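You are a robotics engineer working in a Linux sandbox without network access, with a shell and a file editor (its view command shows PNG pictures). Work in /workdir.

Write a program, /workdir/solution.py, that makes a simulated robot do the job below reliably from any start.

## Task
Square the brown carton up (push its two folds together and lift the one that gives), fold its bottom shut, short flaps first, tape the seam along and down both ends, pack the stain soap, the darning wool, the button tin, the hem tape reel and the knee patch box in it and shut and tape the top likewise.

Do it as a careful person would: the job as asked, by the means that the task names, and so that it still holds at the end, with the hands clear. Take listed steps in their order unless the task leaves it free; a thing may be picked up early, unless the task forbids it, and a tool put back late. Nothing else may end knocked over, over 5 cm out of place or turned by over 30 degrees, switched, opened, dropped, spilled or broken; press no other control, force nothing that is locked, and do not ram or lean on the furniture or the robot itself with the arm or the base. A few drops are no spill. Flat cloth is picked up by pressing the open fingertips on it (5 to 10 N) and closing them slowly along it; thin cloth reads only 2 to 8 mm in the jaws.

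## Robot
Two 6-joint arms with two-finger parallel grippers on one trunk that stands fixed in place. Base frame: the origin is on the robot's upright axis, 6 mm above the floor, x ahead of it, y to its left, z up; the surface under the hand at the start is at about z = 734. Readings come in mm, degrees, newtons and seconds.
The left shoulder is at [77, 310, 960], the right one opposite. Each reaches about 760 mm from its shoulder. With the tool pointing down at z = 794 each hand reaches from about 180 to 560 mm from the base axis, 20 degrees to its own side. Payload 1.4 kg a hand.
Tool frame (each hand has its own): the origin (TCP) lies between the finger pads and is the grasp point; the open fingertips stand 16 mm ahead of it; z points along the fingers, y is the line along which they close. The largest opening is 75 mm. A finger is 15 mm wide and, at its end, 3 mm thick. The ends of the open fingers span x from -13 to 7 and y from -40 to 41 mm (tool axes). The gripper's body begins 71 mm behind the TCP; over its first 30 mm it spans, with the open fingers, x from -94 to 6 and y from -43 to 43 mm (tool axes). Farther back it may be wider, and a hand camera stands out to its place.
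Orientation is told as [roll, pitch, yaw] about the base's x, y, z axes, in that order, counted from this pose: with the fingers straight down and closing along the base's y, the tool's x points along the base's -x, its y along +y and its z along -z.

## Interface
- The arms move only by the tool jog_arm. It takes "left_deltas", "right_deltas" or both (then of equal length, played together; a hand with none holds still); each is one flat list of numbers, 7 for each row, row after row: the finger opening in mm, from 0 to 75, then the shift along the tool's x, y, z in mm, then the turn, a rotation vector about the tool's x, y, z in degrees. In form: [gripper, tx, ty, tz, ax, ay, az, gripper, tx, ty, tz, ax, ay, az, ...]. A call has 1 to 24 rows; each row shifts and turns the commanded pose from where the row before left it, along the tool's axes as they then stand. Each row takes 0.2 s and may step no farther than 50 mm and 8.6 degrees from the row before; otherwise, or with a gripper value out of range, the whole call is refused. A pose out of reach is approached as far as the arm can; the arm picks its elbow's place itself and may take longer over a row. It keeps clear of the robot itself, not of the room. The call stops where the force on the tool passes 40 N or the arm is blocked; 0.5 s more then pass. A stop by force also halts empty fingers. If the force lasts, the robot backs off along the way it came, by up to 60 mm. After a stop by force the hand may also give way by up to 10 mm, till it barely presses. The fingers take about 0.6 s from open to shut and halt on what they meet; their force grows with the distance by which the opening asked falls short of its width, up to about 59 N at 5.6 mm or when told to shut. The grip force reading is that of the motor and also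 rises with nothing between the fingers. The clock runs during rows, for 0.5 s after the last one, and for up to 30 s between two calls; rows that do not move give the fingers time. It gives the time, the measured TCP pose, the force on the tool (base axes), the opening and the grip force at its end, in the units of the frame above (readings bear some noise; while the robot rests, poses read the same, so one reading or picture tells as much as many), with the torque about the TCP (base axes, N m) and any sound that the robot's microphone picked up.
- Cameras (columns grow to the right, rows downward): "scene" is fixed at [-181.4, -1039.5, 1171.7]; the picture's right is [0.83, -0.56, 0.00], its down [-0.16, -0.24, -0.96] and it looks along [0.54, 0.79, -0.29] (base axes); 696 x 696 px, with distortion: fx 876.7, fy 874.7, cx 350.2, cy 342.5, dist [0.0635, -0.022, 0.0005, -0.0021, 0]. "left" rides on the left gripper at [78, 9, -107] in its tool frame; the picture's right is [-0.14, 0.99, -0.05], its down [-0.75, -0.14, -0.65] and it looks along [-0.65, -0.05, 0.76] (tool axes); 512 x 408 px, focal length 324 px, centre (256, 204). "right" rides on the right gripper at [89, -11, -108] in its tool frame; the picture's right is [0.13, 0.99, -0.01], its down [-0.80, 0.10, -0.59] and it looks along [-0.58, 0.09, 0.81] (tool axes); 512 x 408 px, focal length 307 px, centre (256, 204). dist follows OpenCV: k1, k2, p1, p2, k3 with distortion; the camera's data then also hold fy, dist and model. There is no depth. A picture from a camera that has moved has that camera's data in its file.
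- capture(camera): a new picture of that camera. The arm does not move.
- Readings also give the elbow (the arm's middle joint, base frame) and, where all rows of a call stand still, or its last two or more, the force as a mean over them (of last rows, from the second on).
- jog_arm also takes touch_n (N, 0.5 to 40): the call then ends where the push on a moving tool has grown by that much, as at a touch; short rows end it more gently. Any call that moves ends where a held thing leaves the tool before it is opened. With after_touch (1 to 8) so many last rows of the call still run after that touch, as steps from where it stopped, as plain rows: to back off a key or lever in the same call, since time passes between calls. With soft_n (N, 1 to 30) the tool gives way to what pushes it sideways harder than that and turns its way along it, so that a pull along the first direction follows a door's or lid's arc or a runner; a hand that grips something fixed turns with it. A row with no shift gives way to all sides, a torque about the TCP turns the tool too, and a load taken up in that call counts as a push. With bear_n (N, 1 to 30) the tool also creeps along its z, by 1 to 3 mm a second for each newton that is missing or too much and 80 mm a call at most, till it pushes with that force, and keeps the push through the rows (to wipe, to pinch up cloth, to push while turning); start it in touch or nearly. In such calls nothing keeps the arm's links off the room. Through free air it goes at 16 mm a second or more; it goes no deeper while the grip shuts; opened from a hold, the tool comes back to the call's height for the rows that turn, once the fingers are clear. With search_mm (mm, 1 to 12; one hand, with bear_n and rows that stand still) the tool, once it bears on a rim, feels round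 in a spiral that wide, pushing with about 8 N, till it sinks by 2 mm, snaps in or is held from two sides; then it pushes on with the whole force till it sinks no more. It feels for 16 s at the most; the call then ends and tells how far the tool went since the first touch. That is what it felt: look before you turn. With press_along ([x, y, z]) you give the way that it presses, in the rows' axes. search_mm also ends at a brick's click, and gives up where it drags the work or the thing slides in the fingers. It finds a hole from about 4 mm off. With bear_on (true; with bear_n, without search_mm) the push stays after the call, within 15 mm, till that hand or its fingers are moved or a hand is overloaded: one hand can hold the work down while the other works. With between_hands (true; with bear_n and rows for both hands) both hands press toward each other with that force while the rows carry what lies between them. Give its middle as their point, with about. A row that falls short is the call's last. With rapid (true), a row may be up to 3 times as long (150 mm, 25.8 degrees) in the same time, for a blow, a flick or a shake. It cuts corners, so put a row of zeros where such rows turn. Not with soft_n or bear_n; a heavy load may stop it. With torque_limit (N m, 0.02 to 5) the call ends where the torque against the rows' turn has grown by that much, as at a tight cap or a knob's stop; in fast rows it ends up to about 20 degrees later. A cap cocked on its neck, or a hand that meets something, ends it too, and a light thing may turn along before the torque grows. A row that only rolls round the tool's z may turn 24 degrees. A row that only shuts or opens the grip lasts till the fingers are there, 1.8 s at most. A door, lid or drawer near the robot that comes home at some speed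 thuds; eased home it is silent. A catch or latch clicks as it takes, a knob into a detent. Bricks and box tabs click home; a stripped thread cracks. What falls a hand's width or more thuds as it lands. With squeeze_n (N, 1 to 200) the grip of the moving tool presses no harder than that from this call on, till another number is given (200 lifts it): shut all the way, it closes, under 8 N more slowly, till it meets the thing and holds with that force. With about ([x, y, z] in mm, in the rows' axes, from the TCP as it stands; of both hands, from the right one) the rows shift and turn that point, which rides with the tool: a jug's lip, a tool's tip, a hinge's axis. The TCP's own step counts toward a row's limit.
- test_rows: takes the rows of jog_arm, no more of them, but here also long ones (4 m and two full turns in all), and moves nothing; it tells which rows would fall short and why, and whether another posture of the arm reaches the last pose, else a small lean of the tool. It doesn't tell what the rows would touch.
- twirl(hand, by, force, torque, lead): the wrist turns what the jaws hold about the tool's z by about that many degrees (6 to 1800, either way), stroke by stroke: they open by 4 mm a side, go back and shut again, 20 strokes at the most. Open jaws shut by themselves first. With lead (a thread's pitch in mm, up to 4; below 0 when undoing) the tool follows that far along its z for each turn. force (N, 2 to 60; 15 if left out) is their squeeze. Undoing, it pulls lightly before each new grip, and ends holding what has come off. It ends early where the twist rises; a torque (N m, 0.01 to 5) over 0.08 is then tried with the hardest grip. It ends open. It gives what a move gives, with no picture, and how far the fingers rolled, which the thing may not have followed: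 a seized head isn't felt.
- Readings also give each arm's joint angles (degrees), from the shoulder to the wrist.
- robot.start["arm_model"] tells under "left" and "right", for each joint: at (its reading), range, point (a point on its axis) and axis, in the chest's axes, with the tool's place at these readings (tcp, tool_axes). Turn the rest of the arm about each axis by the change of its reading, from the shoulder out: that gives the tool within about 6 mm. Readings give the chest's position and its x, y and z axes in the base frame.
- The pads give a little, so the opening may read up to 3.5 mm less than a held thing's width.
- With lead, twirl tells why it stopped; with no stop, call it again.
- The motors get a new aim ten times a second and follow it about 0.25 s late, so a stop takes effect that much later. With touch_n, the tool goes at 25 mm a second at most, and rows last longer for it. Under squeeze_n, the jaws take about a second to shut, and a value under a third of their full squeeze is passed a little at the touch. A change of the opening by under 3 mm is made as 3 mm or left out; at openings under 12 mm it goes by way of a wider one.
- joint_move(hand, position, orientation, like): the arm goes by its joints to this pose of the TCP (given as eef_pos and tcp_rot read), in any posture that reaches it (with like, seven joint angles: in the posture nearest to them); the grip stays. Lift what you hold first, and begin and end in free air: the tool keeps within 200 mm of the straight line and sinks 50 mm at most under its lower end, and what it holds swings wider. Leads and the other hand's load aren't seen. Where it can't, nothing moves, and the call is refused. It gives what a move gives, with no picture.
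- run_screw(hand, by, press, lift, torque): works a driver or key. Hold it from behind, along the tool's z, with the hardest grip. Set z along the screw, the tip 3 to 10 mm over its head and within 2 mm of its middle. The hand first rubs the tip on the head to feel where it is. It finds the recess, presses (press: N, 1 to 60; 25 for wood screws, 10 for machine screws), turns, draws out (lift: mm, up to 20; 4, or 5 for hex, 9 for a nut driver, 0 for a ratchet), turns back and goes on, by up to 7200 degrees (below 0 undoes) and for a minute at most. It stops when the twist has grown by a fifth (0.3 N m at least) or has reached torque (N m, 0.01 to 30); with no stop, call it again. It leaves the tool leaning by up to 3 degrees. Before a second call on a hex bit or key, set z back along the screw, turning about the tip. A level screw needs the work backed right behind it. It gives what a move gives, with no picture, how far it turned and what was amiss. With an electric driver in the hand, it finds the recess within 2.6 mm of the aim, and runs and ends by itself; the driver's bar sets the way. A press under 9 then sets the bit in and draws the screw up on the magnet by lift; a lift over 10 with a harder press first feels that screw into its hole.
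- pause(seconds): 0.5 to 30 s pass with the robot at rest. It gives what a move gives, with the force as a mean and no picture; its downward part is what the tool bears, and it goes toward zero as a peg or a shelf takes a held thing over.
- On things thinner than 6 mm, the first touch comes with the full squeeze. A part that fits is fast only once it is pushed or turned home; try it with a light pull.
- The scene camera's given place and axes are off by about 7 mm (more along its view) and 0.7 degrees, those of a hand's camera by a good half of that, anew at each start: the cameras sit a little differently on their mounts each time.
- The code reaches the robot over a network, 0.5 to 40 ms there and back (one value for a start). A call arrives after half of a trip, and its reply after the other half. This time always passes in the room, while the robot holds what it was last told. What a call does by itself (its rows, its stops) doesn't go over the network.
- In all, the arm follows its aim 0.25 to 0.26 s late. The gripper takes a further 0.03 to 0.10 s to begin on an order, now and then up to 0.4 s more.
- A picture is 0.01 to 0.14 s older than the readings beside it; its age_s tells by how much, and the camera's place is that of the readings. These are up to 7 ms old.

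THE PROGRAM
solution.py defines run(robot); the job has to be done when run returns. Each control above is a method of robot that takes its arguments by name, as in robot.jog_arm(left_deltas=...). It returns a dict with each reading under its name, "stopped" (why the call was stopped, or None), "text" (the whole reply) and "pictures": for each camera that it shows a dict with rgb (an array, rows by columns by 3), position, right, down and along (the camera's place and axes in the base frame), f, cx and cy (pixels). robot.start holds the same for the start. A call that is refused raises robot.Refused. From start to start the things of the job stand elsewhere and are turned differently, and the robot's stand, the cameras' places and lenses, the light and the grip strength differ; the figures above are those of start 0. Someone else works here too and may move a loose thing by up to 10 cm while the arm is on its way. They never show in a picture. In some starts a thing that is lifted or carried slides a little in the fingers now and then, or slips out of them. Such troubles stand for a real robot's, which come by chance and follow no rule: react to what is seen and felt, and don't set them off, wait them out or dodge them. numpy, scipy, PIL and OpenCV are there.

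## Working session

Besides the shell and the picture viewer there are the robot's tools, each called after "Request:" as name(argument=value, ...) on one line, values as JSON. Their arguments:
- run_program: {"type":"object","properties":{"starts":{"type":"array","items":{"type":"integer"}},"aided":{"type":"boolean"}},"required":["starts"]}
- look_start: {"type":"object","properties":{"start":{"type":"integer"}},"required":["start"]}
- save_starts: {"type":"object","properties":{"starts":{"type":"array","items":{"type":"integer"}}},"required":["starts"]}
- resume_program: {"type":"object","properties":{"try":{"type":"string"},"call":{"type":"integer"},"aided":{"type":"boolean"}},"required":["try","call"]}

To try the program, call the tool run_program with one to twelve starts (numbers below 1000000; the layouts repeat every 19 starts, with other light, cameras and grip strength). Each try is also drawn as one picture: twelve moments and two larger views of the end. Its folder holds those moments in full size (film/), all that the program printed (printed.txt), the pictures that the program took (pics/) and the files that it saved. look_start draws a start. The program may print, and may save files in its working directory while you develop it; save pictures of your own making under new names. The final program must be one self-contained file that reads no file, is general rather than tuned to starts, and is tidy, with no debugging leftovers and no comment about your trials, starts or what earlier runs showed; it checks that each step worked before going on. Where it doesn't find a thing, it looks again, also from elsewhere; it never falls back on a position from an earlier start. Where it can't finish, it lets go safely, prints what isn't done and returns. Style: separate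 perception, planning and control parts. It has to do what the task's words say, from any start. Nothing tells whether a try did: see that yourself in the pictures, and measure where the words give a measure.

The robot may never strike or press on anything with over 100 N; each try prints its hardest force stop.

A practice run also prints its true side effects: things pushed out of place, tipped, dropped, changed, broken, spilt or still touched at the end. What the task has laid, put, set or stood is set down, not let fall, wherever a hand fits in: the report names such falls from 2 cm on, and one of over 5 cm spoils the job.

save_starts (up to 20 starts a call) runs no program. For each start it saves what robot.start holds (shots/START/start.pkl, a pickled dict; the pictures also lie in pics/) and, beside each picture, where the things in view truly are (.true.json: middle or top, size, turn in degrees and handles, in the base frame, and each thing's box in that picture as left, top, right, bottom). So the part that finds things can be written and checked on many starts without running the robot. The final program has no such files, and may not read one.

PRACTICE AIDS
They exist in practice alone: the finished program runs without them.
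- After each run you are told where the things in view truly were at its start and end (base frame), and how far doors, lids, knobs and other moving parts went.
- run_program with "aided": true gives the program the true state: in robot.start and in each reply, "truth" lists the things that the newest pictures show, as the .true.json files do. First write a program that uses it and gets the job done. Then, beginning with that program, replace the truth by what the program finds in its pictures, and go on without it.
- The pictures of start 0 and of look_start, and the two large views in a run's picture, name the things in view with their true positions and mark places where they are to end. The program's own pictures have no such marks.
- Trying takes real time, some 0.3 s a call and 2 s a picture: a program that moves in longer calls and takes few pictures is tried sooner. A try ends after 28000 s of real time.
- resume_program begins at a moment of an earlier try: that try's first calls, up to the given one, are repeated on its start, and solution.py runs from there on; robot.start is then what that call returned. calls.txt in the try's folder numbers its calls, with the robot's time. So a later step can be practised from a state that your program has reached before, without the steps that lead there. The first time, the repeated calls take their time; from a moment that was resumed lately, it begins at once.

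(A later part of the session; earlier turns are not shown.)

View /workdir/view/a.png

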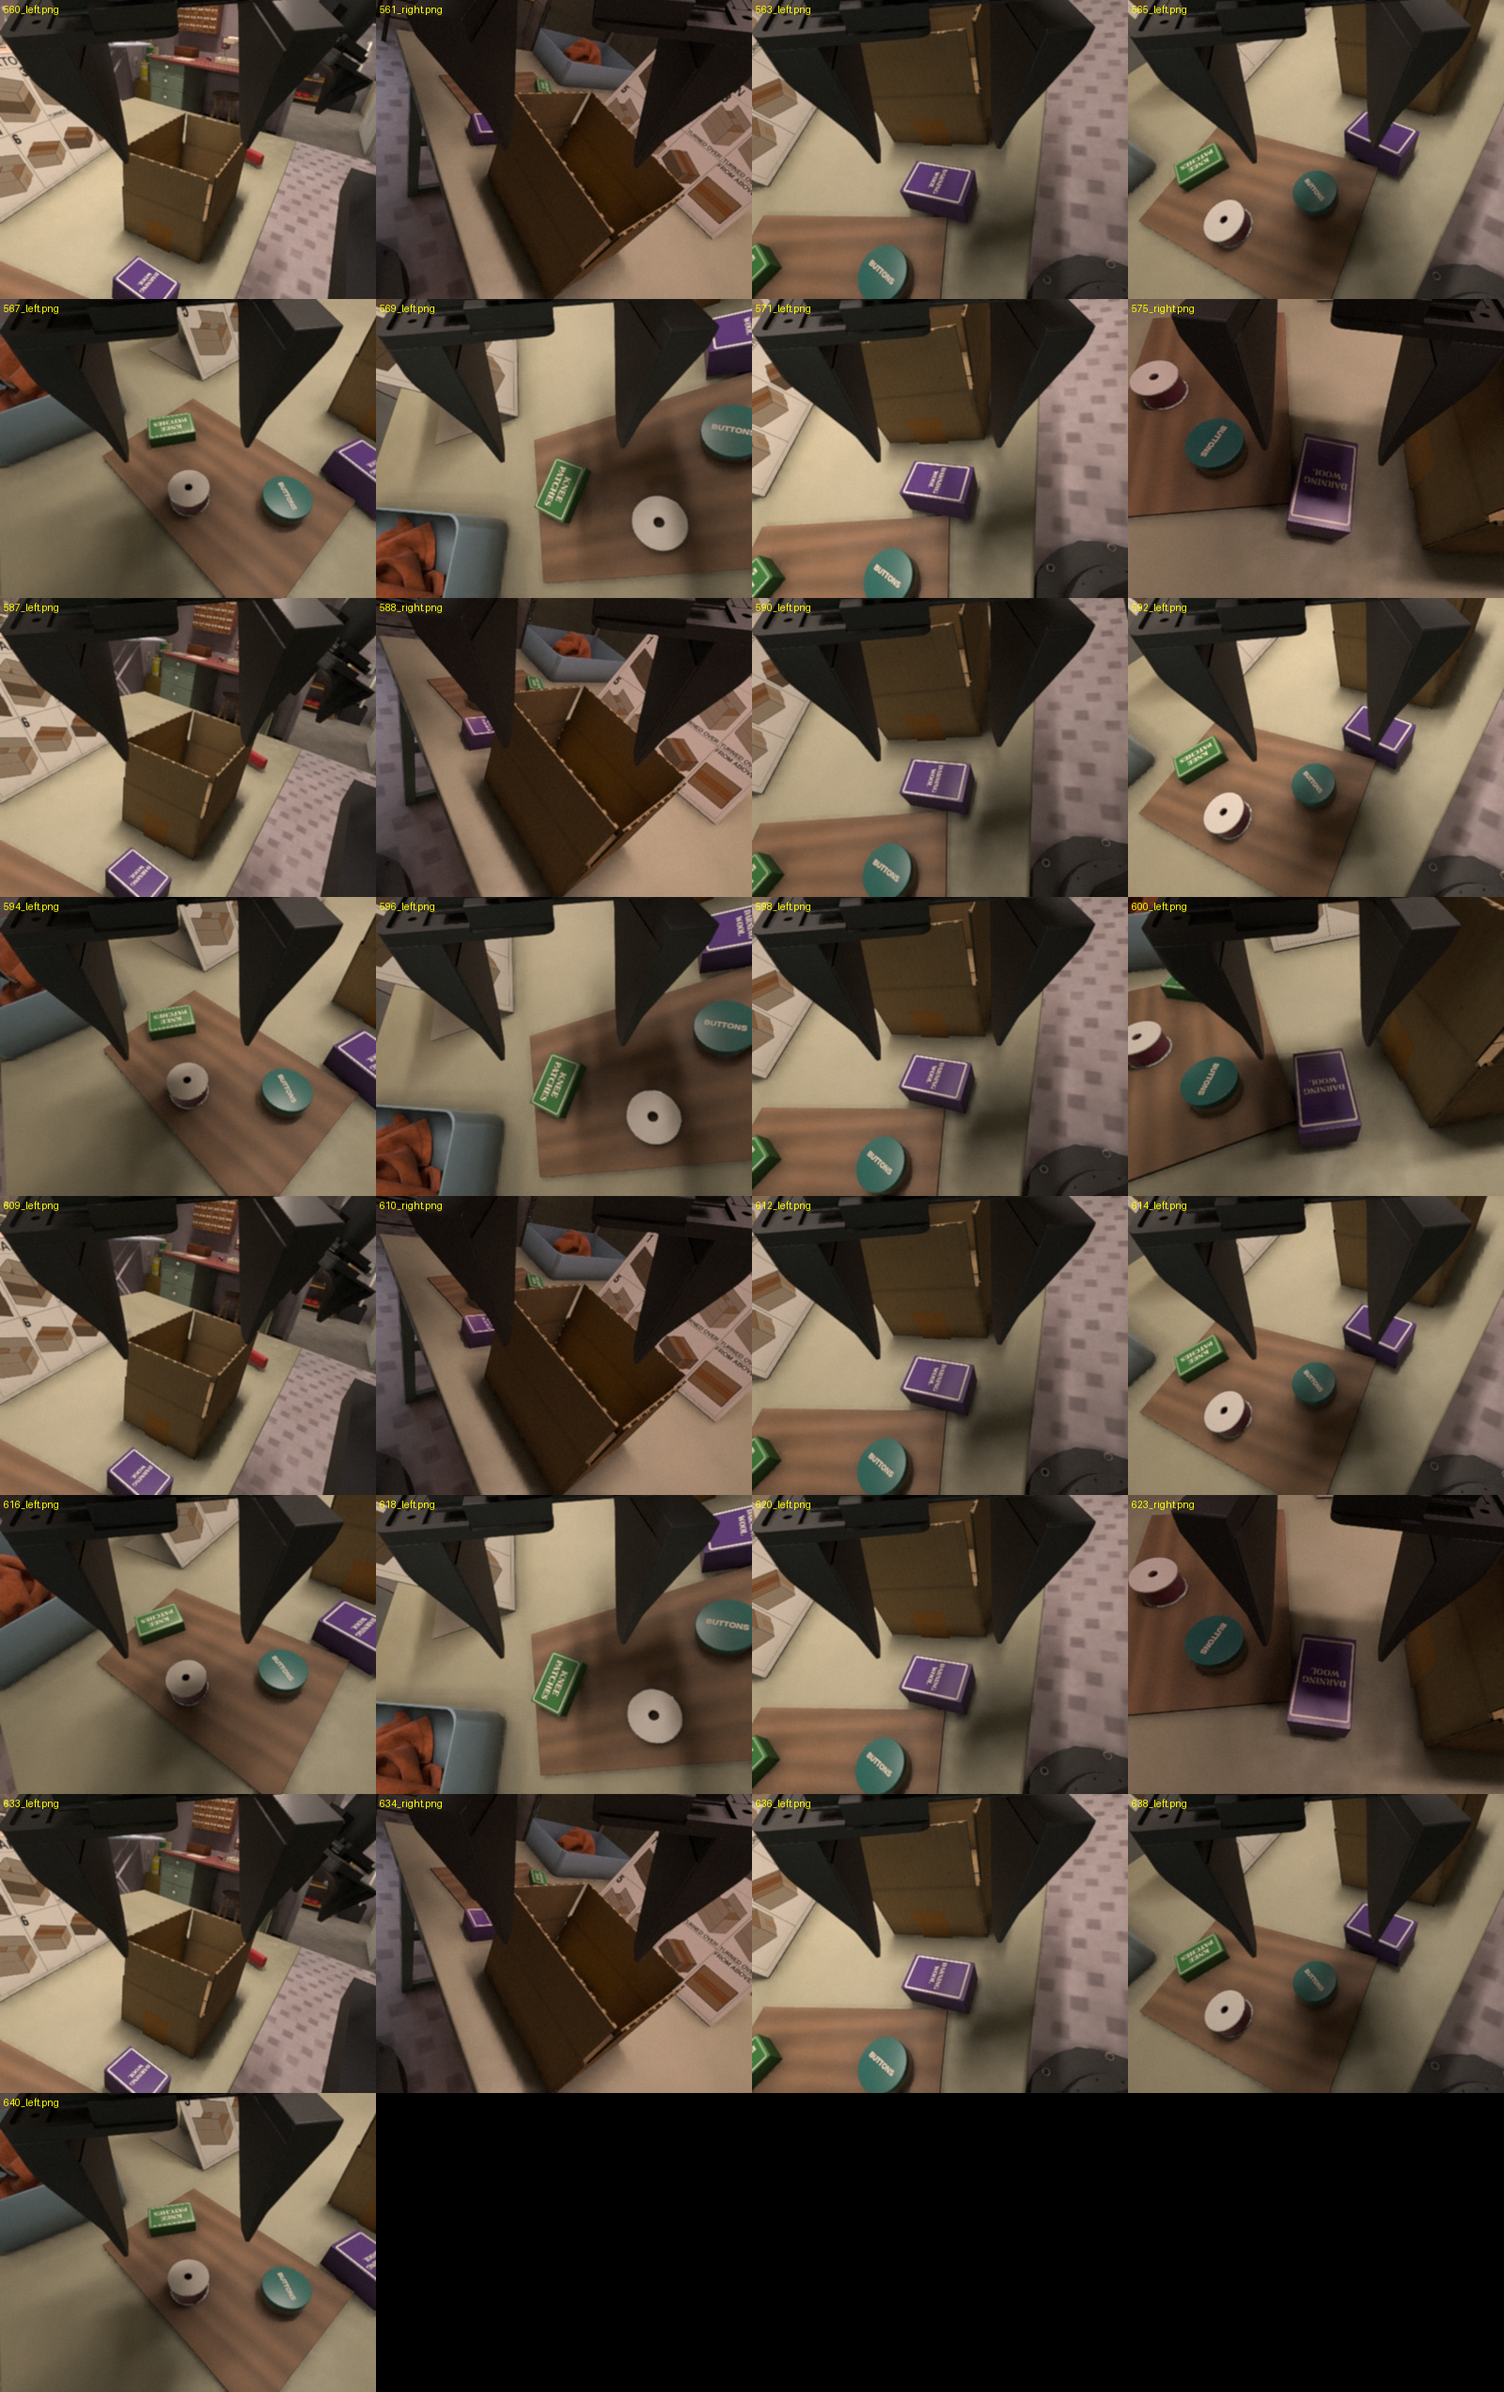

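```bash
cd /workdir && head -5 runs/116_start235/calls.txt; sed -n 490,580p runs/116_start235/calls.txt | awk '{printf "%s:%s:%s ", $1,$2,substr($4,1,3)}'; echo; cat runs/116_start235/pics/575_right.json; echo; cat src/55_plans.py | sed -n 400,632p
```

```text
1 0.8 s joint_move
2 1.5 s joint_move
3 5.3 s jog_arm
4 9.1 s jog_arm
5 9.1 s capture
490:1015.4:cap 491:1020.1:jog 492:1020.1:cap 493:1025.1:jog 494:1030.6:jog 495:1033.1:jog 496:1033.2:cap 497:1035.2:jog 498:1036.1:jog 499:1038.1:jog 500:1039.0:jog 501:1041.2:jog 502:1043.0:jog 503:1044.8:jog 504:1050.5:jog 505:1053.0:jog 506:1056.8:jog 507:1056.9:cap 508:1056.9:cap 509:1060.4:jog 510:1060.4:cap 511:1062.9:jog 512:1062.9:cap 513:1065.4:jog 514:1065.4:cap 515:1069.3:jog 516:1069.4:cap 517:1072.6:jog 518:1072.6:cap 519:1077.3:jog 520:1082.8:jog 521:1084.2:jog 522:1084.2:cap 523:1086.2:jog 524:1087.2:jog 525:1089.2:jog 526:1090.1:jog 527:1092.2:jog 528:1094.2:jog 529:1096.0:jog 530:1101.6:jog 531:1104.1:jog 532:1108.0:jog 533:1108.0:cap 534:1108.0:cap 535:1111.9:jog 536:1111.9:cap 537:1114.6:jog 538:1114.6:cap 539:1117.1:jog 540:1117.2:cap 541:1121.1:jog 542:1121.1:cap 543:1124.3:jog 544:1124.4:cap 545:1129.5:jog 546:1129.5:cap 547:1131.6:jog 548:1132.5:jog 549:1134.5:jog 550:1135.5:jog 551:1137.6:jog 552:1139.4:jog 553:1143.9:jog 554:1144.0:cap 555:1144.0:cap 556:1147.8:jog 557:1147.8:cap 558:1150.3:jog 559:1150.3:cap 560:1152.6:jog 561:1152.7:cap 562:1156.2:jog 563:1156.2:cap 564:1159.4:jog 565:1159.5:cap 566:1164.2:jog 567:1169.3:jog 568:1169.3:cap 569:1171.3:jog 570:1172.3:jog 571:1174.3:jog 572:1175.2:jog 573:1177.4:jog 574:1179.1:jog 575:1184.7:jog 576:1185.7:jog 577:1189.5:jog 578:1189.5:cap 579:1189.5:cap 580:1193.2:jog 
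{"position": [298.3, -29.8, 976.7], "right": [-0.1462, 0.9889, -0.0287], "down": [0.8811, 0.1434, 0.4508], "along": [0.4498, 0.0406, -0.8922], "f": 343.7, "cx": 256.0, "cy": 204.0, "age_s": 0.08}
    turned = np.dot(skew, .5 + vec(-.5, .5) * roll.along / OFF_END)
    roller = lid @ shift(roll.along, DRAWN_ASIDE, roll.up) @ turn('z', turned)
    return roller @ turn('y', roll.lean) @ frame(0 * Z, Y, -Z) @ shift(-ROLLER)


def hand_at(lid, roll, skew, held):
    """The tool at a point of the gun's course; the gun leans more wherever the arm would have to stretch."""
    tools = gun_at(lid, roll._replace(lean=roll.lean + np.arange(0, 10, .5)), skew) @ inv(held.pose)
    return tools[np.minimum(inverse('right', tools)[:, 2], LOWEST[2] + 15).argmax()]


def flat_skew(carton):
    """The skew that lays the roller flat on the end walls, as far as that favours the arm's reach."""
    return np.clip(round(carton.corner - 90), (-3, -1), 0)


def taping_ease(scene, lids, skews, grip=GUN_GRIP):
    """For each lid or skew, the least ease of the left arm on the lid and of the right arm on its way over it."""
    space = Space('right', np.r_[hand_balls('right', 20), Thing(GUN, inv(grip)).balls()], scene.floor, [scene.backdrop])
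    extremes = (READY, ONTO_FAR_END[0]._replace(lean=20), UP_FAR_END[3]._replace(lean=19), ROUND_CORNER[1],
                ALONG_SEAM[-2], ONTO_NEAR_END[3], *DOWN_NEAR_END[::3], CUTTING[-1])
    right = space.least(*(gun_at(lids, roll, skews) @ grip for roll in extremes))
    return np.minimum(right, joint_room(inverse('left', shift(18 * Z) @ beside_seam(lids))) - 3)


def plan_skew(scene, grip=GUN_GRIP):
    """The best skew with which the gun gets well along the whole seam, and how good that is."""
    skews = np.array(list(product((-13, -11, -9, -7, *range(-5, 4), 5), repeat=2)))
    ease = taping_ease(scene, scene.carton.lid, skews, grip)
    scores = np.minimum(ease, 5) - np.abs(skews - flat_skew(scene.carton)).sum(1)
    return skews[scores.argmax()], scores.max()


def plan_taping_place(scene):
    """Place and heading of the carton at which the gun gets all along the seam."""
    tray = scene.things[TRAY].blocks()

    def score(x):
        spot = shift(x[:, 0], x[:, 1], scene.carton.pose[2, 3])
        cartons = [scene.carton.moved(spot @ shift(short * X) @ turn('z', x[:, 2] + astray))
                   for short, astray in ((0, 0), (0, -2), (0, 2), (-18, 0))]
        foot = corners_of(cartons[0].blocks()[:4]) * (1 - Z) + scene.floor * Z
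        ease = np.min([taping_ease(scene, carton.lid, flat_skew(carton)) for carton in cartons], 0)
        return ease - over(30, block_distance(foot, tray).min(1)) - over(np.abs(x[:, 1] + 165), 30) * .1

    return settle(score, (20, 20, 5), (475, scene.upturned[1], 175), 'tape the carton', -15)


def plan_straddle(scene):
    """The left hand with a fingertip on each long flap, and its opening, by the flaps' angle."""
    carton, gun = scene.carton, Thing(GUN, gun_at(scene.carton.lid, ONTO_LID[-1]))
    angles = np.linspace(min(carton.upper[1], carton.upper[3]), 90, 3)
    space = room(scene, 'left', 40, BUT_PADS)
    space = space.besides(carton.blocks(range(4)) + [carton.flap_block(k, angles) for k in LONG] + gun.blocks())
    right_arm = arm_balls('right', inverse('right', gun.pose @ GUN_GRIP), hand_balls('right', gun.width))
    taping = replace(space, blocks=[], other=right_arm)

    def tool(x, angle, up=0):
        height = 67 * cos(angle) + BOARD / 2 * (sin(angle) - 1) + up
        return carton.lid @ shift(x[..., 2], 0, height) @ pointing(180 + x[..., 0], x[..., 1]) @ shift(-TIP)

    def score(x):
        off_the_gun = taping.clearance(inverse('left', tool(x, 90))) - 15      # both arms give way as they press
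        ease = np.minimum(space.least(tool(x[:, None], angles), enough=15), off_the_gun)
        return ease - .3 * np.abs(x[:, 0] + 10) - .005 * x[:, 2]**2

    x = settle(score, (8, 8, 8), (-15, 30, 10), 'hold the long flaps down', rounds=8)

    def opening(angle):
        return np.minimum((WIDTH + BOARD * (1 + cos(angle)) - 134 * sin(angle)) / cos(x[0]), 75)

    return lambda *where: tool(x, *where), opening


def beside_seam(lid):
    """The left fingertips on the lid, clear of the passing gun."""
    return lid @ shift(-40, -58, 0) @ pointing(125, 35) @ shift(-TIP)


# ============================================================== planning: the goods

Pick = namedtuple('Pick', 'hand way grip opening strained', defaults=(False,))

# Places along the carton, across it away from the robot, and above its floor. What stands tall is in the middle,
# where the short flaps pass it as they are creased.
SLOTS = {'stain soap': (-11, 31, 0), 'darning wool': (-7, -32, 0), 'button tin': (70, 20, 0),
         'hem tape reel': (-5, -33, 40), 'knee patch box': (-6, 33, 28)}
OUT_OF_CARTON = 25, 25, 30, 40, 40, 40
BERTH = 14      # that a hand gives the open flaps when it works beside the carton


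def grip_on(thing, tilt):
    """The tool in a thing's frame, tilted about the line along which it closes."""
    return shift(0, 0, abs(thing.half[2] - 14)) @ turn('y', 180 + tilt) @ shift(2, 0, -9)


def wide_opening(thing):
    return min(max(thing.width + 18, 55), 75)


def plan_way_up(scene, hand, thing, tool):
    """A hand's way up from a lying thing."""
    return way_out(room(scene, hand, wide_opening(thing), BUT_PADS, thing.name), tool, Z, (35, 45))


def resting(thing, lean, tip):
    """A thing's pose, counted from its place at rest, when it stands tilted on an edge."""
    return shift(0, 0, thing.half[1] * np.abs(sin(lean)) + thing.half[0] * np.abs(sin(tip))) @ spin(vec(lean, tip, 0))


def plan_putting_back(scene, hand, held):
    """The way up from where a held thing lay; it is set down tilted or turned only if the arm needs that."""
    def tool(x):
        there = scene.things[held.name].pose @ turn('z', x[..., 2])
        return there @ resting(held, x[..., 0], x[..., 1]) @ inv(held.pose)

    x = best_of(lambda x: np.minimum(joint_room(inverse(hand, tool(x))), 2) - .2 * np.abs(x).sum(1), (4, 4, 6))[0]
    return plan_way_up(scene, hand, held, tool(x))


def stretch(hand, tools):
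    """How far the elbow is opened beyond where the arm moves true."""
    return over(-inverse(hand, tools)[..., 2], 28)


def among_goods(scene, hand, opening, thing, berth):
    """Space of a hand down at one of the goods, where the fingers' sloping backs may meet its neighbours."""
    backs = [(x, side * (opening / 2 + 2), z, 6) for side in (1, -1) for x, z in ((-13, -5), (-24, -21))]
    blocks = [block for block in scene.blocks(thing.name) if block.paint != 'wood']
    return Space(hand, np.r_[hand_balls(hand, opening), backs], scene.floor - 10,
                 blocks + widened(scene.carton.blocks(), berth))


def failed_near(scene, thing, spot):
    """About how often the right hand has gone for a thing at this spot in vain."""
    return sum(over(1, norm(place(spot) - tried) / 60) for tried in scene.picked_at[thing.name])


def plan_pick(scene, hand, thing, tilt=None):
    """How a hand takes a thing, with that tilt if one is given and as wide as there is room; None if it cannot."""
    def askew(x):
        return wrap(x[..., 2], 180) * (not thing.round)

    def grip(x):
        spun = x[..., 2] - askew(x) + np.clip(askew(x), -most_askew, most_askew)
        return turn('z', spun), grip_on(thing, x[..., 0] if tilt is None else tilt + 0 * x[..., 0])

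    def tool(x):
        spun, held = grip(x)
        return thing.pose @ spun @ turn('x', x[..., 1]) @ held

    def score(space, x):
        cost = np.abs(x[:, :2]) @ (.03, .25) + over(np.abs(x[:, :2]), (35, 12)).sum(1) + .12 * stretch(hand, tool(x))
        return space.least(tool(x), shift(0, 0, 30) @ tool(x), enough=6) - cost - .01 * most_askew * np.abs(askew(x))

    outside = not scene.holds(thing)
    most_askew = 0 if outside else 16       # the walls leave the hand little room to turn
    for spare, berth, needed in ((26, BERTH, 1), (20, BERTH, 0), (15, BERTH, -3), (20, BERTH / 3, 0), (15, 0, -3)):
        opening = min(thing.width + spare, 75)
        space = among_goods(scene, hand, opening, thing, berth * outside)
        x, best = best_of(partial(score, space), (15, 6, 120))
        if space.ease(tool(x)) > needed and best > -10:
            strained = (stretch(hand, tool(x)) > 12 or abs(x[1]) > 6 or berth < BERTH
                        or failed_near(scene, thing, thing.pose) > 1.3)
            first, *further = (35, 40) if outside else OUT_OF_CARTON
            way = np.r_[[tool(x)], way_out(space, shift(first * Z) @ tool(x), Z, further)]
            return Pick(hand, way, grip(x)[1], opening, strained and outside)
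    return None


def stowing_tilt(thing):
    """The tilt of the grip at which the hand fits in the carton over a thing's place."""
    return (7 - SLOTS[thing.name][0]) / 1.77


def plan_stowing(scene, held):
    """The right hand's way from the held thing's place in the carton up into the open."""
    carton, (along, across, up) = scene.carton, SLOTS[held.name]
    bottom = carton.pose @ turn('z', 180 * (carton.pose[0, 1] < 0)) @ shift(0, 0, 6 - HEIGHT / 2)
    slot = bottom @ shift(along, across, up + held.half[2])
    shaft = [Block(block.pose @ shift(0, 60, 0), block.half + (0, 60, 0))
             for k in range(4) for block in (carton.wall_block(k), carton.flap_block(k))]
    space = replace(room(scene, 'right', held.width, BUT_TIPS), blocks=shaft)
    beside = [block for block in scene.blocks(held.name) if block.pose[2, 3] + block.half[2] > slot[2, 3]]
    balls = held.balls()

    def tool(x):
        return slot @ shift(x[..., 2], x[..., 3], 0) @ resting(held, x[..., 0], x[..., 1]) @ inv(held.pose)

    def score(x):
        free = (block_distance(apply(tool(x), balls[:, :3]), beside) - balls[:, 3]).min(1)
        cost = .1 * np.abs(x).sum(1) + over(np.abs(x), (10, 10, 10, 5)).sum(1)
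        return space.least(tool(x), enough=10) - over(9, free) - cost

    x = settle(score, (6, 3, 4, 3), (0, 0, 0, 0), f'put the {held.name} in the carton', -15, rounds=7)
    return way_out(space, tool(x), Z, OUT_OF_CARTON)


def plan_handing_on(scene, thing, tilt):
    """A pick, and the way up from a free place where the thing can be left for the right hand to take well."""
    giver = 'right' if scene.holds(thing) else 'left'
    tray, pick = scene.things[TRAY], plan_pick(scene, giver, thing)
    if pick is None:
        raise Trouble(f'the {thing.name} is out of reach')
    footprint = list(product((-1, -.5, 0, .5, 1), (-1, 0, 1), [0])) * thing.half

    def spot(x):
        flat = shift(x[..., 0], x[..., 1], 0) @ turn('z', x[..., 2])
        outside = (np.abs(apply(inv(tray.pose) @ flat, CORNERS * thing.half)[..., :2]) - tray.half[:2]).max(-1)
        on_tray = outside.max(-1) < 0
        margin = np.where(on_tray, 8 - outside.max(-1), outside.min(-1))
        return shift(0, 0, scene.floor + on_tray * 2 * tray.half[2] + thing.half[2]) @ flat, margin

    def giving(x):
        return spot(x)[0] @ resting(thing, x[..., 3], x[..., 4]) @ pick.grip

    def score(own, right, x):
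        there, margin = spot(x)
        grips = [there @ turn('z', spun) @ grip_on(thing, tilt) for spun in (0, 180)]
        taking = [right.least(tools, enough=10) - .3 * stretch('right', tools) for tools in grips]
        free = block_distance(apply(there, footprint), own.blocks).min(1) - 8
        ease = np.min([own.least(giving(x)), np.max(taking, 0), margin, free], 0) - 3 * failed_near(scene, thing, there)
        return ease - over(350, x[:, 0]) - .3 * np.abs(x[:, 3:]).sum(1) - .1 * stretch(giver, giving(x))

    def option(berth):
        spaces = [among_goods(scene, hand, 72, thing, berth) for hand in (giver, 'right')]
        x, best = best_of(partial(score, *spaces), (70, 70, 120, 3, 3), vec(420, 10, 0, 0, 0), count=1000)
        return best + berth / 2 * (best > -1), spaces[0], x

    best, space, x = max(map(option, (BERTH, BERTH / 3)), key=lambda found: found[0])
    if best < -5:
        raise Trouble(f'no place was found to hand the {thing.name} on')
    return pick, way_out(space, giving(x), Z, (35, 40))
```

```bash
cd /workdir && cat src/70_control.py; cat src/20_things.py
```

```text
# ============================================================== control: arms

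def told_pose(picture):
    return frame(picture['position'], picture['along'], picture['right'])


class Arm:
    """One soft arm: its calibration, where it is meant to be and what was last commanded."""

    def __init__(self, hand, reading):
        self.hand = hand
        SHOULDER[hand], ZERO[hand] = MOUNTED[hand], np.zeros(6)
        self.sag = np.zeros(6)          # lag of the joints that is left over in free air
        self.opening = 75.0
        self.push = np.zeros(3)         # force that the tool is to exert at its working point
        self.point = TIP
        self.held = None                # the thing that it carries, in the tool frame
        self.weight = 0.0
        self.pinching = False
        self.adrift = False             # whether the command is only guessed
        self.note(reading)
        self.restart(self.read_pose)
        self.told_mount = self.mount = inv(self.read_pose) @ told_pose(reading['pictures'][hand])

    def note(self, reading):
        side = 1 if self.hand == 'right' else -1
        q = reading[f'{self.hand}_joint angles']
        self.read = vec(side * q[0], q[1], q[3] - 90, q[4], side * (90 - q[5]), side * q[6])
        roll, pitch, yaw = reading[f'{self.hand}_tcp_rot']
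        self.read_pose = (shift(reading[f'{self.hand}_eef_pos']) @ turn('z', yaw) @ turn('y', pitch)
                          @ turn('x', roll) @ turn('y', 180))
        self.gap = reading[f'{self.hand}_opening']
        self.told = dict(position=place(self.read_pose).tolist(), orientation=[roll, pitch, yaw], like=list(q))

    @property
    def lag(self):
        return told_joints(self.hand, self.command) - self.read

    @property
    def joints(self):
        return true_joints(self.hand, self.read, self.lag)

    @property
    def pose(self):
        return forward(self.hand, self.joints)

    @property
    def force(self):
        """Force exerted at the working point, from the joints' lag."""
        poses = chain(self.hand, self.read)
        doubt = FRICTION + DRAG * np.abs(gravity(poses))
        per_newton = levers(poses, apply(poses[6], self.point)) / (STIFFNESS * doubt)[:, None]
        return np.linalg.lstsq(per_newton, (self.lag - self.slack - self.sag) / doubt, rcond=None)[0]

    @property
    def emptied(self):
        """Whether the fingers have shut where the held thing was."""
        return self.held is not None and self.gap < self.held.width - 8

    @property
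    def load(self):
        """The held thing in the base frame."""
        return self.held.moved(self.pose @ self.held.pose)

    @property
    def tip(self):
        return apply(self.pose, self.point)

    @property
    def miss(self):
        """What the working point lacks of its aim."""
        return apply(self.aim, self.point) - self.tip

    def spring(self, way):
        """The force that moves the working point this way against the arm's softness."""
        lever = levers(chain(self.hand, self.joints), self.tip)
        return np.linalg.solve(lever.T @ (lever * np.radians(1000) / STIFFNESS[:, None]), way)

    def balls(self, opening):
        own = hand_balls(self.hand, opening)
        return own if self.held is None else np.r_[own, self.held.balls()]

    def correct(self, errors):
        q = inverse(self.hand, self.aim)
        SHOULDER[self.hand], ZERO[self.hand] = MOUNTED[self.hand] + shoulder_error(errors), errors[:6]
        self.aim, self.mount = forward(self.hand, q), remount(self.mount, errors)

    def learn_sag(self):
        if self.held is None and not self.push.any():
            self.sag = self.sag + .1 * np.clip(self.lag - self.slack - self.sag, -.5, .5)

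    def row(self, aim, opening, push):
        """The row that brings the tool to aim, leading it by friction, load and the wanted push."""
        q = inverse(self.hand, aim)
        poses = chain(self.hand, q)
        torque = levers(poses, apply(aim, self.point)) @ push
        if self.held is not None:
            torque += levers(poses, place(aim @ self.held.pose)) @ Z * self.weight
        friction = FRICTION + DRAG * np.abs(gravity(poses) - torque)
        self.slack = np.clip(self.slack + 3 * (q - inverse(self.hand, self.aim)), -friction, friction)
        lead = self.slack + self.sag + torque / STIFFNESS
        motors = 2 * q - true_joints(self.hand, q, lead) + lead
        command = told_tool(self.hand, np.clip(motors, LOWEST + .5, HIGHEST - .5))
        step = inv(self.command) @ command
        step = between(np.eye(4), step, 1 / max(1, norm(place(step)) / 49, norm(rotvec_of(step)) / 8.4))
        self.aim, self.opening, self.push, self.command = aim, opening, push, self.command @ step
        return [float(x) for x in (opening, *place(step), *rotvec_of(step))]

    def restart_aim(self):
        """Take the place where the tool is for its aim."""
        self.aim, self.push = self.pose, at_most(self.force, 10)

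    def restart(self, command):
        self.command, self.slack, self.push = command, np.zeros(6), np.zeros(3)
        self.aim = self.pose


Move = namedtuple('Move', 'poses opening push', defaults=(None, None, None))


class Motion:
    """Plays tool paths on the robot."""

    def __init__(self, robot):
        self.robot = robot
        self.arms = {hand: Arm(hand, robot.start) for hand in HANDS}
        self.heard = ''
        for hand in HANDS:
            self.restart(hand)

    def restart(self, hand):
        """Rows count from a command that cannot be read, so set it to the pose in which the arm stands."""
        arm = self.arms[hand]
        command, arm.adrift = arm.read_pose, True
        with suppress(self.robot.Refused):
            self.note(self.robot.joint_move(hand=hand, **arm.told))
            arm.adrift = False
        arm.restart(command)

    def note(self, reply):
        self.heard += reply['text'].partition('heard')[2]
        for arm in self.arms.values():
            arm.note(reply)

    def wait(self, seconds):
        self.note(self.robot.pause(seconds=seconds))

    def play(self, moves, pace=10, rows=1, rest=0, **options):
        """Lead each hand through its Move's poses, pace mm a row, in at least so many rows a stretch."""
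        tracks = {}
        stretches = max(1 if m.poses is None else len(np.reshape(m.poses, (-1, 4, 4))) for m in moves.values())
        for hand, move in moves.items():
            arm = self.arms[hand]
            now = (arm.aim, arm.opening, arm.push)
            goals = [old if new is None else new for old, new in zip(now, move)]
            tracks[hand] = [np.concatenate([[old], np.broadcast_to(new, (stretches, *np.shape(old)))])
                            for old, new in zip(now, goals)]
        steps = []
        for k in range(stretches):
            changes = [inv(poses[k]) @ poses[k + 1] for poses, _, _ in tracks.values()]
            count = int(np.ceil(max(rows, *(max(norm(place(c)) / pace, norm(rotvec_of(c)) / min(pace / 3, 5.5))
                                            for c in changes))))
            for s in np.arange(1, count + 1) / count:
                steps.append({hand: (between(poses[k], poses[k + 1], s), (1 - s) * gaps[k] + s * gaps[k + 1],
                                     (1 - s) * pushes[k] + s * pushes[k + 1])
                              for hand, (poses, gaps, pushes) in tracks.items()})
        for hand in moves:
            if joint_room(inverse(hand, np.array([step[hand][0] for step in steps]))).min() < -2:
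                raise Trouble(f'the {hand} arm cannot reach')
        steps += steps[-1:] * rest
        for first in range(0, len(steps), 24):
            self.send({hand: [x for step in steps[first:first + 24] for x in self.arms[hand].row(*step[hand])]
                       for hand in moves}, options)

    def send(self, rows, options):
        try:
            reply = self.robot.jog_arm(**options, **{f'{hand}_deltas': rows[hand] for hand in rows})
            self.note(reply)
        except self.robot.Refused as refusal:
            reply = dict(stopped=refusal, text='')
        moved, short = [self.arms[hand] for hand in rows], 'out of reach' in reply['text']
        if reply['stopped'] or short and any(norm(arm.miss) > 22 for arm in moved):
            for hand in HANDS:
                self.restart(hand)
            raise Trouble(f"a move was cut short ({reply['stopped'] or 'out of reach'})")
        for arm in moved:
            if short or arm.adrift:
                wanted = arm.aim, arm.push
                self.restart(arm.hand)
                arm.aim, arm.push = wanted
        if any(arm.emptied for arm in self.arms.values()):
            raise Trouble('a thing slipped out of the fingers')

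    def other_arm(self, hand):
        other = self.arms[OTHER[hand]]
        return arm_balls(other.hand, other.joints, other.balls(other.gap))

    def view(self, hand):
        arm = self.arms[hand]
        picture = self.robot.capture(camera=hand)['pictures'][hand]
        q = true_joints(hand, told_joints(hand, told_pose(picture) @ inv(arm.told_mount)), arm.lag)
        return View(hand, np.uint8(picture['rgb']), picture['f'], vec(picture['cx'], picture['cy']) - .5,
                    q, arm.mount, arm.gap, forward(hand, q) @ arm.mount, self.other_arm(hand))

    def travel(self, space, goal, opening=None):
        """Go through free air to a tool pose; the fingers spread only once they are well on their way."""
        hand, arm = space.hand, self.arms[space.hand]
        pace = 20 if arm.held else 32
        corners = free_path(space, inverse(hand, arm.aim), inverse(hand, goal))
        way = []
        for a, b in zip(corners, corners[1:]):
            fine = forward(hand, np.linspace(a, b, 11))
            changes = inv(fine[:-1]) @ fine[1:]
            count = int(10.5 * max(norm(place(changes)).max(), 6 * norm(rotvec_of(changes)).max()) / pace) + 4
            speed = np.minimum(np.minimum(np.arange(count), np.arange(count)[::-1]) + 1, 4)
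            way += [a + s * (b - a) for s in np.cumsum(speed) / speed.sum()]
        if opening is not None:
            opening = np.minimum(opening, np.interp(np.linspace(0, 1, len(way)), (.4, .8), (arm.opening, 75)))
        self.play({hand: Move(forward(hand, np.array(way)), opening)}, pace=40, rest=1)
        arm.learn_sag()
# ============================================================== model: things

LENGTH, WIDTH, HEIGHT, FLAP, BOARD = 220, 150, 101.4, 75, 3.5
SHORT, LONG = (0, 2), (1, 3)
CARTON, GUN, TRAY = 'carton', 'tape gun', 'tray'


@dataclass(frozen=True)
class Carton:
    """Frame at the middle of the walls, x along the long ones, z toward the end being worked on.

    Walls 0 to 3 face +x, +y, -x, -y. A flap's angle is 0 in line with its wall and 90 when shut.
    """
    pose: np.ndarray
    corner: float = 90.0
    upper: tuple = (0, 0, 0, 0)
    lower: tuple = (0, 0, 0, 0)
    taped: bool = False
    name = CARTON

    def wall(self, k):
        """Frame in the middle of a wall: y outward, z as the carton's."""
        side = WIDTH / 2 * vec(cos(self.corner), sin(self.corner), 0)
        own = shift(side) if k % 2 else shift(LENGTH / 2, 0, 0) @ turn('z', self.corner - 180)
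        return self.pose @ turn('z', 180 * (k // 2)) @ own @ shift(0, BOARD / 2, 0)

    def flap(self, k, angle=None, lower=False):
        """Frame on the middle of a flap's crease: y out of its outer face, z toward its free edge."""
        if angle is None:
            angle = (self.lower if lower else self.upper)[k]
        rise = HEIGHT / 2 - (0 if k % 2 else 4)
        return self.wall(k) @ turn('y', 180 * lower) @ shift(0, 0, rise) @ turn('x', angle)

    def wall_block(self, k):
        half = vec(LENGTH, BOARD, HEIGHT) / 2 if k % 2 else vec(WIDTH, BOARD, HEIGHT - 8) / 2
        return Block(self.wall(k), half, 'card')

    def flap_block(self, k, angle=None, lower=False):
        return Block(self.flap(k, angle, lower) @ shift(0, 0, FLAP / 2),
                     vec((LENGTH if k % 2 else WIDTH) / 2 - 3, BOARD / 2, FLAP / 2), 'card')

    def blocks(self, without=()):
        return ([self.wall_block(k) for k in range(4)]
                + [self.flap_block(k, lower=True) for k in range(4)]
                + [self.flap_block(k) for k in range(4) if k not in without])

    def folded(self, flaps, angle):
        return replace(self, upper=tuple(angle if k in flaps else a for k, a in enumerate(self.upper)))

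    @property
    def shut(self):
        """Only tape keeps the long flaps this far down."""
        return min(self.upper[k] for k in LONG) > 78

    def moved(self, pose):
        return replace(self, pose=pose)

    def other_end(self):
        """The same carton, told from its other end."""
        def mirrored(angles):
            return angles[2], angles[1], angles[0], angles[3]
        return Carton(self.pose @ turn('y', 180), 180 - self.corner, mirrored(self.lower), mirrored(self.upper))

    @property
    def left_fold(self):
        """While it lies on its side: frame under the left fold, x to the right fold, z up."""
        along, up = LENGTH / 2 + WIDTH / 2 * cos(self.corner), BOARD + WIDTH / 2 * sin(self.corner)
        return self.pose @ turn('x', -90) @ shift(-along, 0, -up)

    def lying(self, left_fold, corner):
        carton = replace(self, pose=np.eye(4), corner=corner)
        return carton.moved(left_fold @ inv(carton.left_fold))

    @property
    def lid(self):
        """Frame on the middle of the shut long flaps, x along the seam toward the robot."""
        return self.pose @ shift(0, 0, (HEIGHT + BOARD) / 2) @ turn('z', 180 * (self.pose[..., 0, 0] > 0))


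# The tape gun lies on its side: x runs from the handle to the roller, z up.
HANDLE, ROLL, ROLLER = vec(-93.5, -17.2, 0), vec(38.5, 7.5, 0), vec(141.5, -50.5, 0)
ROLLER_RADIUS = 12
GOODS = ('stain soap', 'darning wool', 'button tin', 'hem tape reel', 'knee patch box')
SHAPES = {
    GUN: [Block(shift(HANDLE), vec(60, 9.5, 16), 'red'), Block(shift(ROLL), vec(54, 54, 23), 'tape', True),
          Block(shift(ROLL), vec(37, 37, 24), 'red', True), Block(shift(ROLLER), vec(12, 12, 26), None, True),
          Block(shift(118, -32, 0), vec(20, 14, 29))],
    TRAY: [Block(np.eye(4), vec(145, 95, 3), 'wood')],
    'stain soap': [Block(np.eye(4), vec(75, 45, 28) / 2, 'yellow')],
    'darning wool': [Block(np.eye(4), vec(80, 50, 40) / 2, 'purple')],
    'button tin': [Block(np.eye(4), vec(54, 54, 27) / 2, 'teal', True)],
    'hem tape reel': [Block(np.eye(4), vec(50, 50, 28) / 2, 'white', True)],
    'knee patch box': [Block(np.eye(4), vec(70, 45, 22) / 2, 'green')],
}


@dataclass(frozen=True)
class Thing:
    """A rigid thing; the goods are gripped across their y. A tipped box lies on its long side."""
    name: str
    pose: np.ndarray
    tipped: bool = False

    @property
    def shape(self):
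        return [block._replace(half=block.half[[0, 2, 1]]) if self.tipped else block for block in SHAPES[self.name]]

    @property
    def half(self):
        return np.max([block.half for block in self.shape], 0)

    @property
    def handle(self):
        return place(self.shape[0].pose)

    @property
    def round(self):
        return self.shape[0].drum

    @property
    def width(self):
        return 2 * self.shape[0].half[1]

    @property
    def weight(self):
        return 4.4 if self.name == GUN else .5

    @property
    def squeeze(self):
        return 200 if self.name == GUN else 22

    def moved(self, pose):
        return replace(self, pose=pose)

    def blocks(self):
        return [block._replace(pose=self.pose @ block.pose) for block in self.shape]

    def balls(self):
        """Balls that roughly fill the thing."""
        balls = []
        for pose, half, _, drum in self.blocks():
            radius = min(half.min(), 14)
            ring = np.arange(0, 360, 60)
            spots = np.r_[vec(cos(ring), sin(ring), 1), vec(sin(ring), cos(ring), -1)] if drum else CORNERS
            centres = apply(pose, np.unique((spots * (half - radius) / 2).round() * 2, axis=0))
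            balls += [(*centre, radius) for centre in centres]
        return np.array(balls)


class Scene:
    """Where everything is believed to be, and where the work is done."""

    def __init__(self, floor, carton, things, palette=None):
        self.floor, self.carton, self.things, self.palette = floor, carton, things, palette
        self.doubts = []        # other ways in which the carton may stand, till it is seen again
        self.gun_at_rest = None
        self.offered = set()    # goods that the left hand has just been asked to pass on
        self.picked_at = defaultdict(list)      # where the right hand has gone for each of the goods
        self.unsettled = set()  # things on which fingers have closed, and that have not been set down since
        far = max(570, corners_of(carton.blocks())[:, 0].max()) + 70
        self.backdrop = Block(shift(far, 0, floor) @ turn('y', 25) @ shift(200, 0, 0), vec(200, 900, 330))
        tray_side = corners_of(things[TRAY].blocks())[:, 1].min()
        line = min(tray_side - 110, -170)
        self.sideways = 425, min(tray_side - 150, -212), -85
        self.upturned = 445, line, -13

    def blocks(self, without=None):
        """All but the carton."""
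        bodies = [thing for name, thing in self.things.items() if name != without] + self.doubts
        return [self.backdrop] + [block for body in bodies for block in body.blocks()]

    def screens(self, without=CARTON):
        """The solid parts that may hide something from a camera."""
        return [block for body in (self.carton, *self.things.values()) for block in body.blocks()
                if block.paint and body.name not in (without, TRAY)]

    def adopt(self, carton):
        """Take the carton to be like this; what it holds has gone with it."""
        for thing in list(filter(self.holds, self.things.values())):
            self.things[thing.name] = thing.moved(carton.pose @ inv(self.carton.pose) @ thing.pose)
        self.carton, self.doubts = carton, []

    def standing(self, carton, x, y, yaw):
        """The carton upright on the table at that place."""
        carton = carton.moved(shift(x, y, 0) @ turn('z', yaw))
        return carton.moved(shift(0, 0, self.floor - corners_of(carton.blocks())[:, 2].min()) @ carton.pose)

    def resting(self, thing):
        """The thing level on the table, or on the tray, the carton's bottom or packed goods if it is over them."""
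        def within(body, half):
            return (np.abs(apply(inv(level(body.pose)), place(thing.pose)))[:2] < half[:2]).all()

        tray = self.things[TRAY]
        rise = 2 * max(tray.half[2] * within(tray, tray.half), BOARD * within(self.carton, vec(LENGTH, WIDTH) / 2))
        tops = [other.pose[2, 3] + other.half[2] for other in self.things.values()
                if other.name != thing.name and self.holds(other) and within(other, other.half + 14)]
        return thing.moved(level(thing.pose, max([self.floor + rise, *tops]) + thing.half[2]))

    def holds(self, thing):
        return (np.abs(apply(inv(self.carton.pose), place(thing.pose))) < vec(LENGTH, WIDTH, HEIGHT) / 2).all()

    def packed(self, thing):
        """Whether it has been set down in the carton, where the short flaps pass it."""
        balls = thing.balls()
        flaps = [self.carton.flap_block(k, angle) for k in SHORT for angle in range(80, 141, 5)]
        passed = (block_distance(balls[:, :3], flaps) > balls[:, 3] - 4).all()
        return passed and self.holds(thing) and thing.name not in self.unsettled
```

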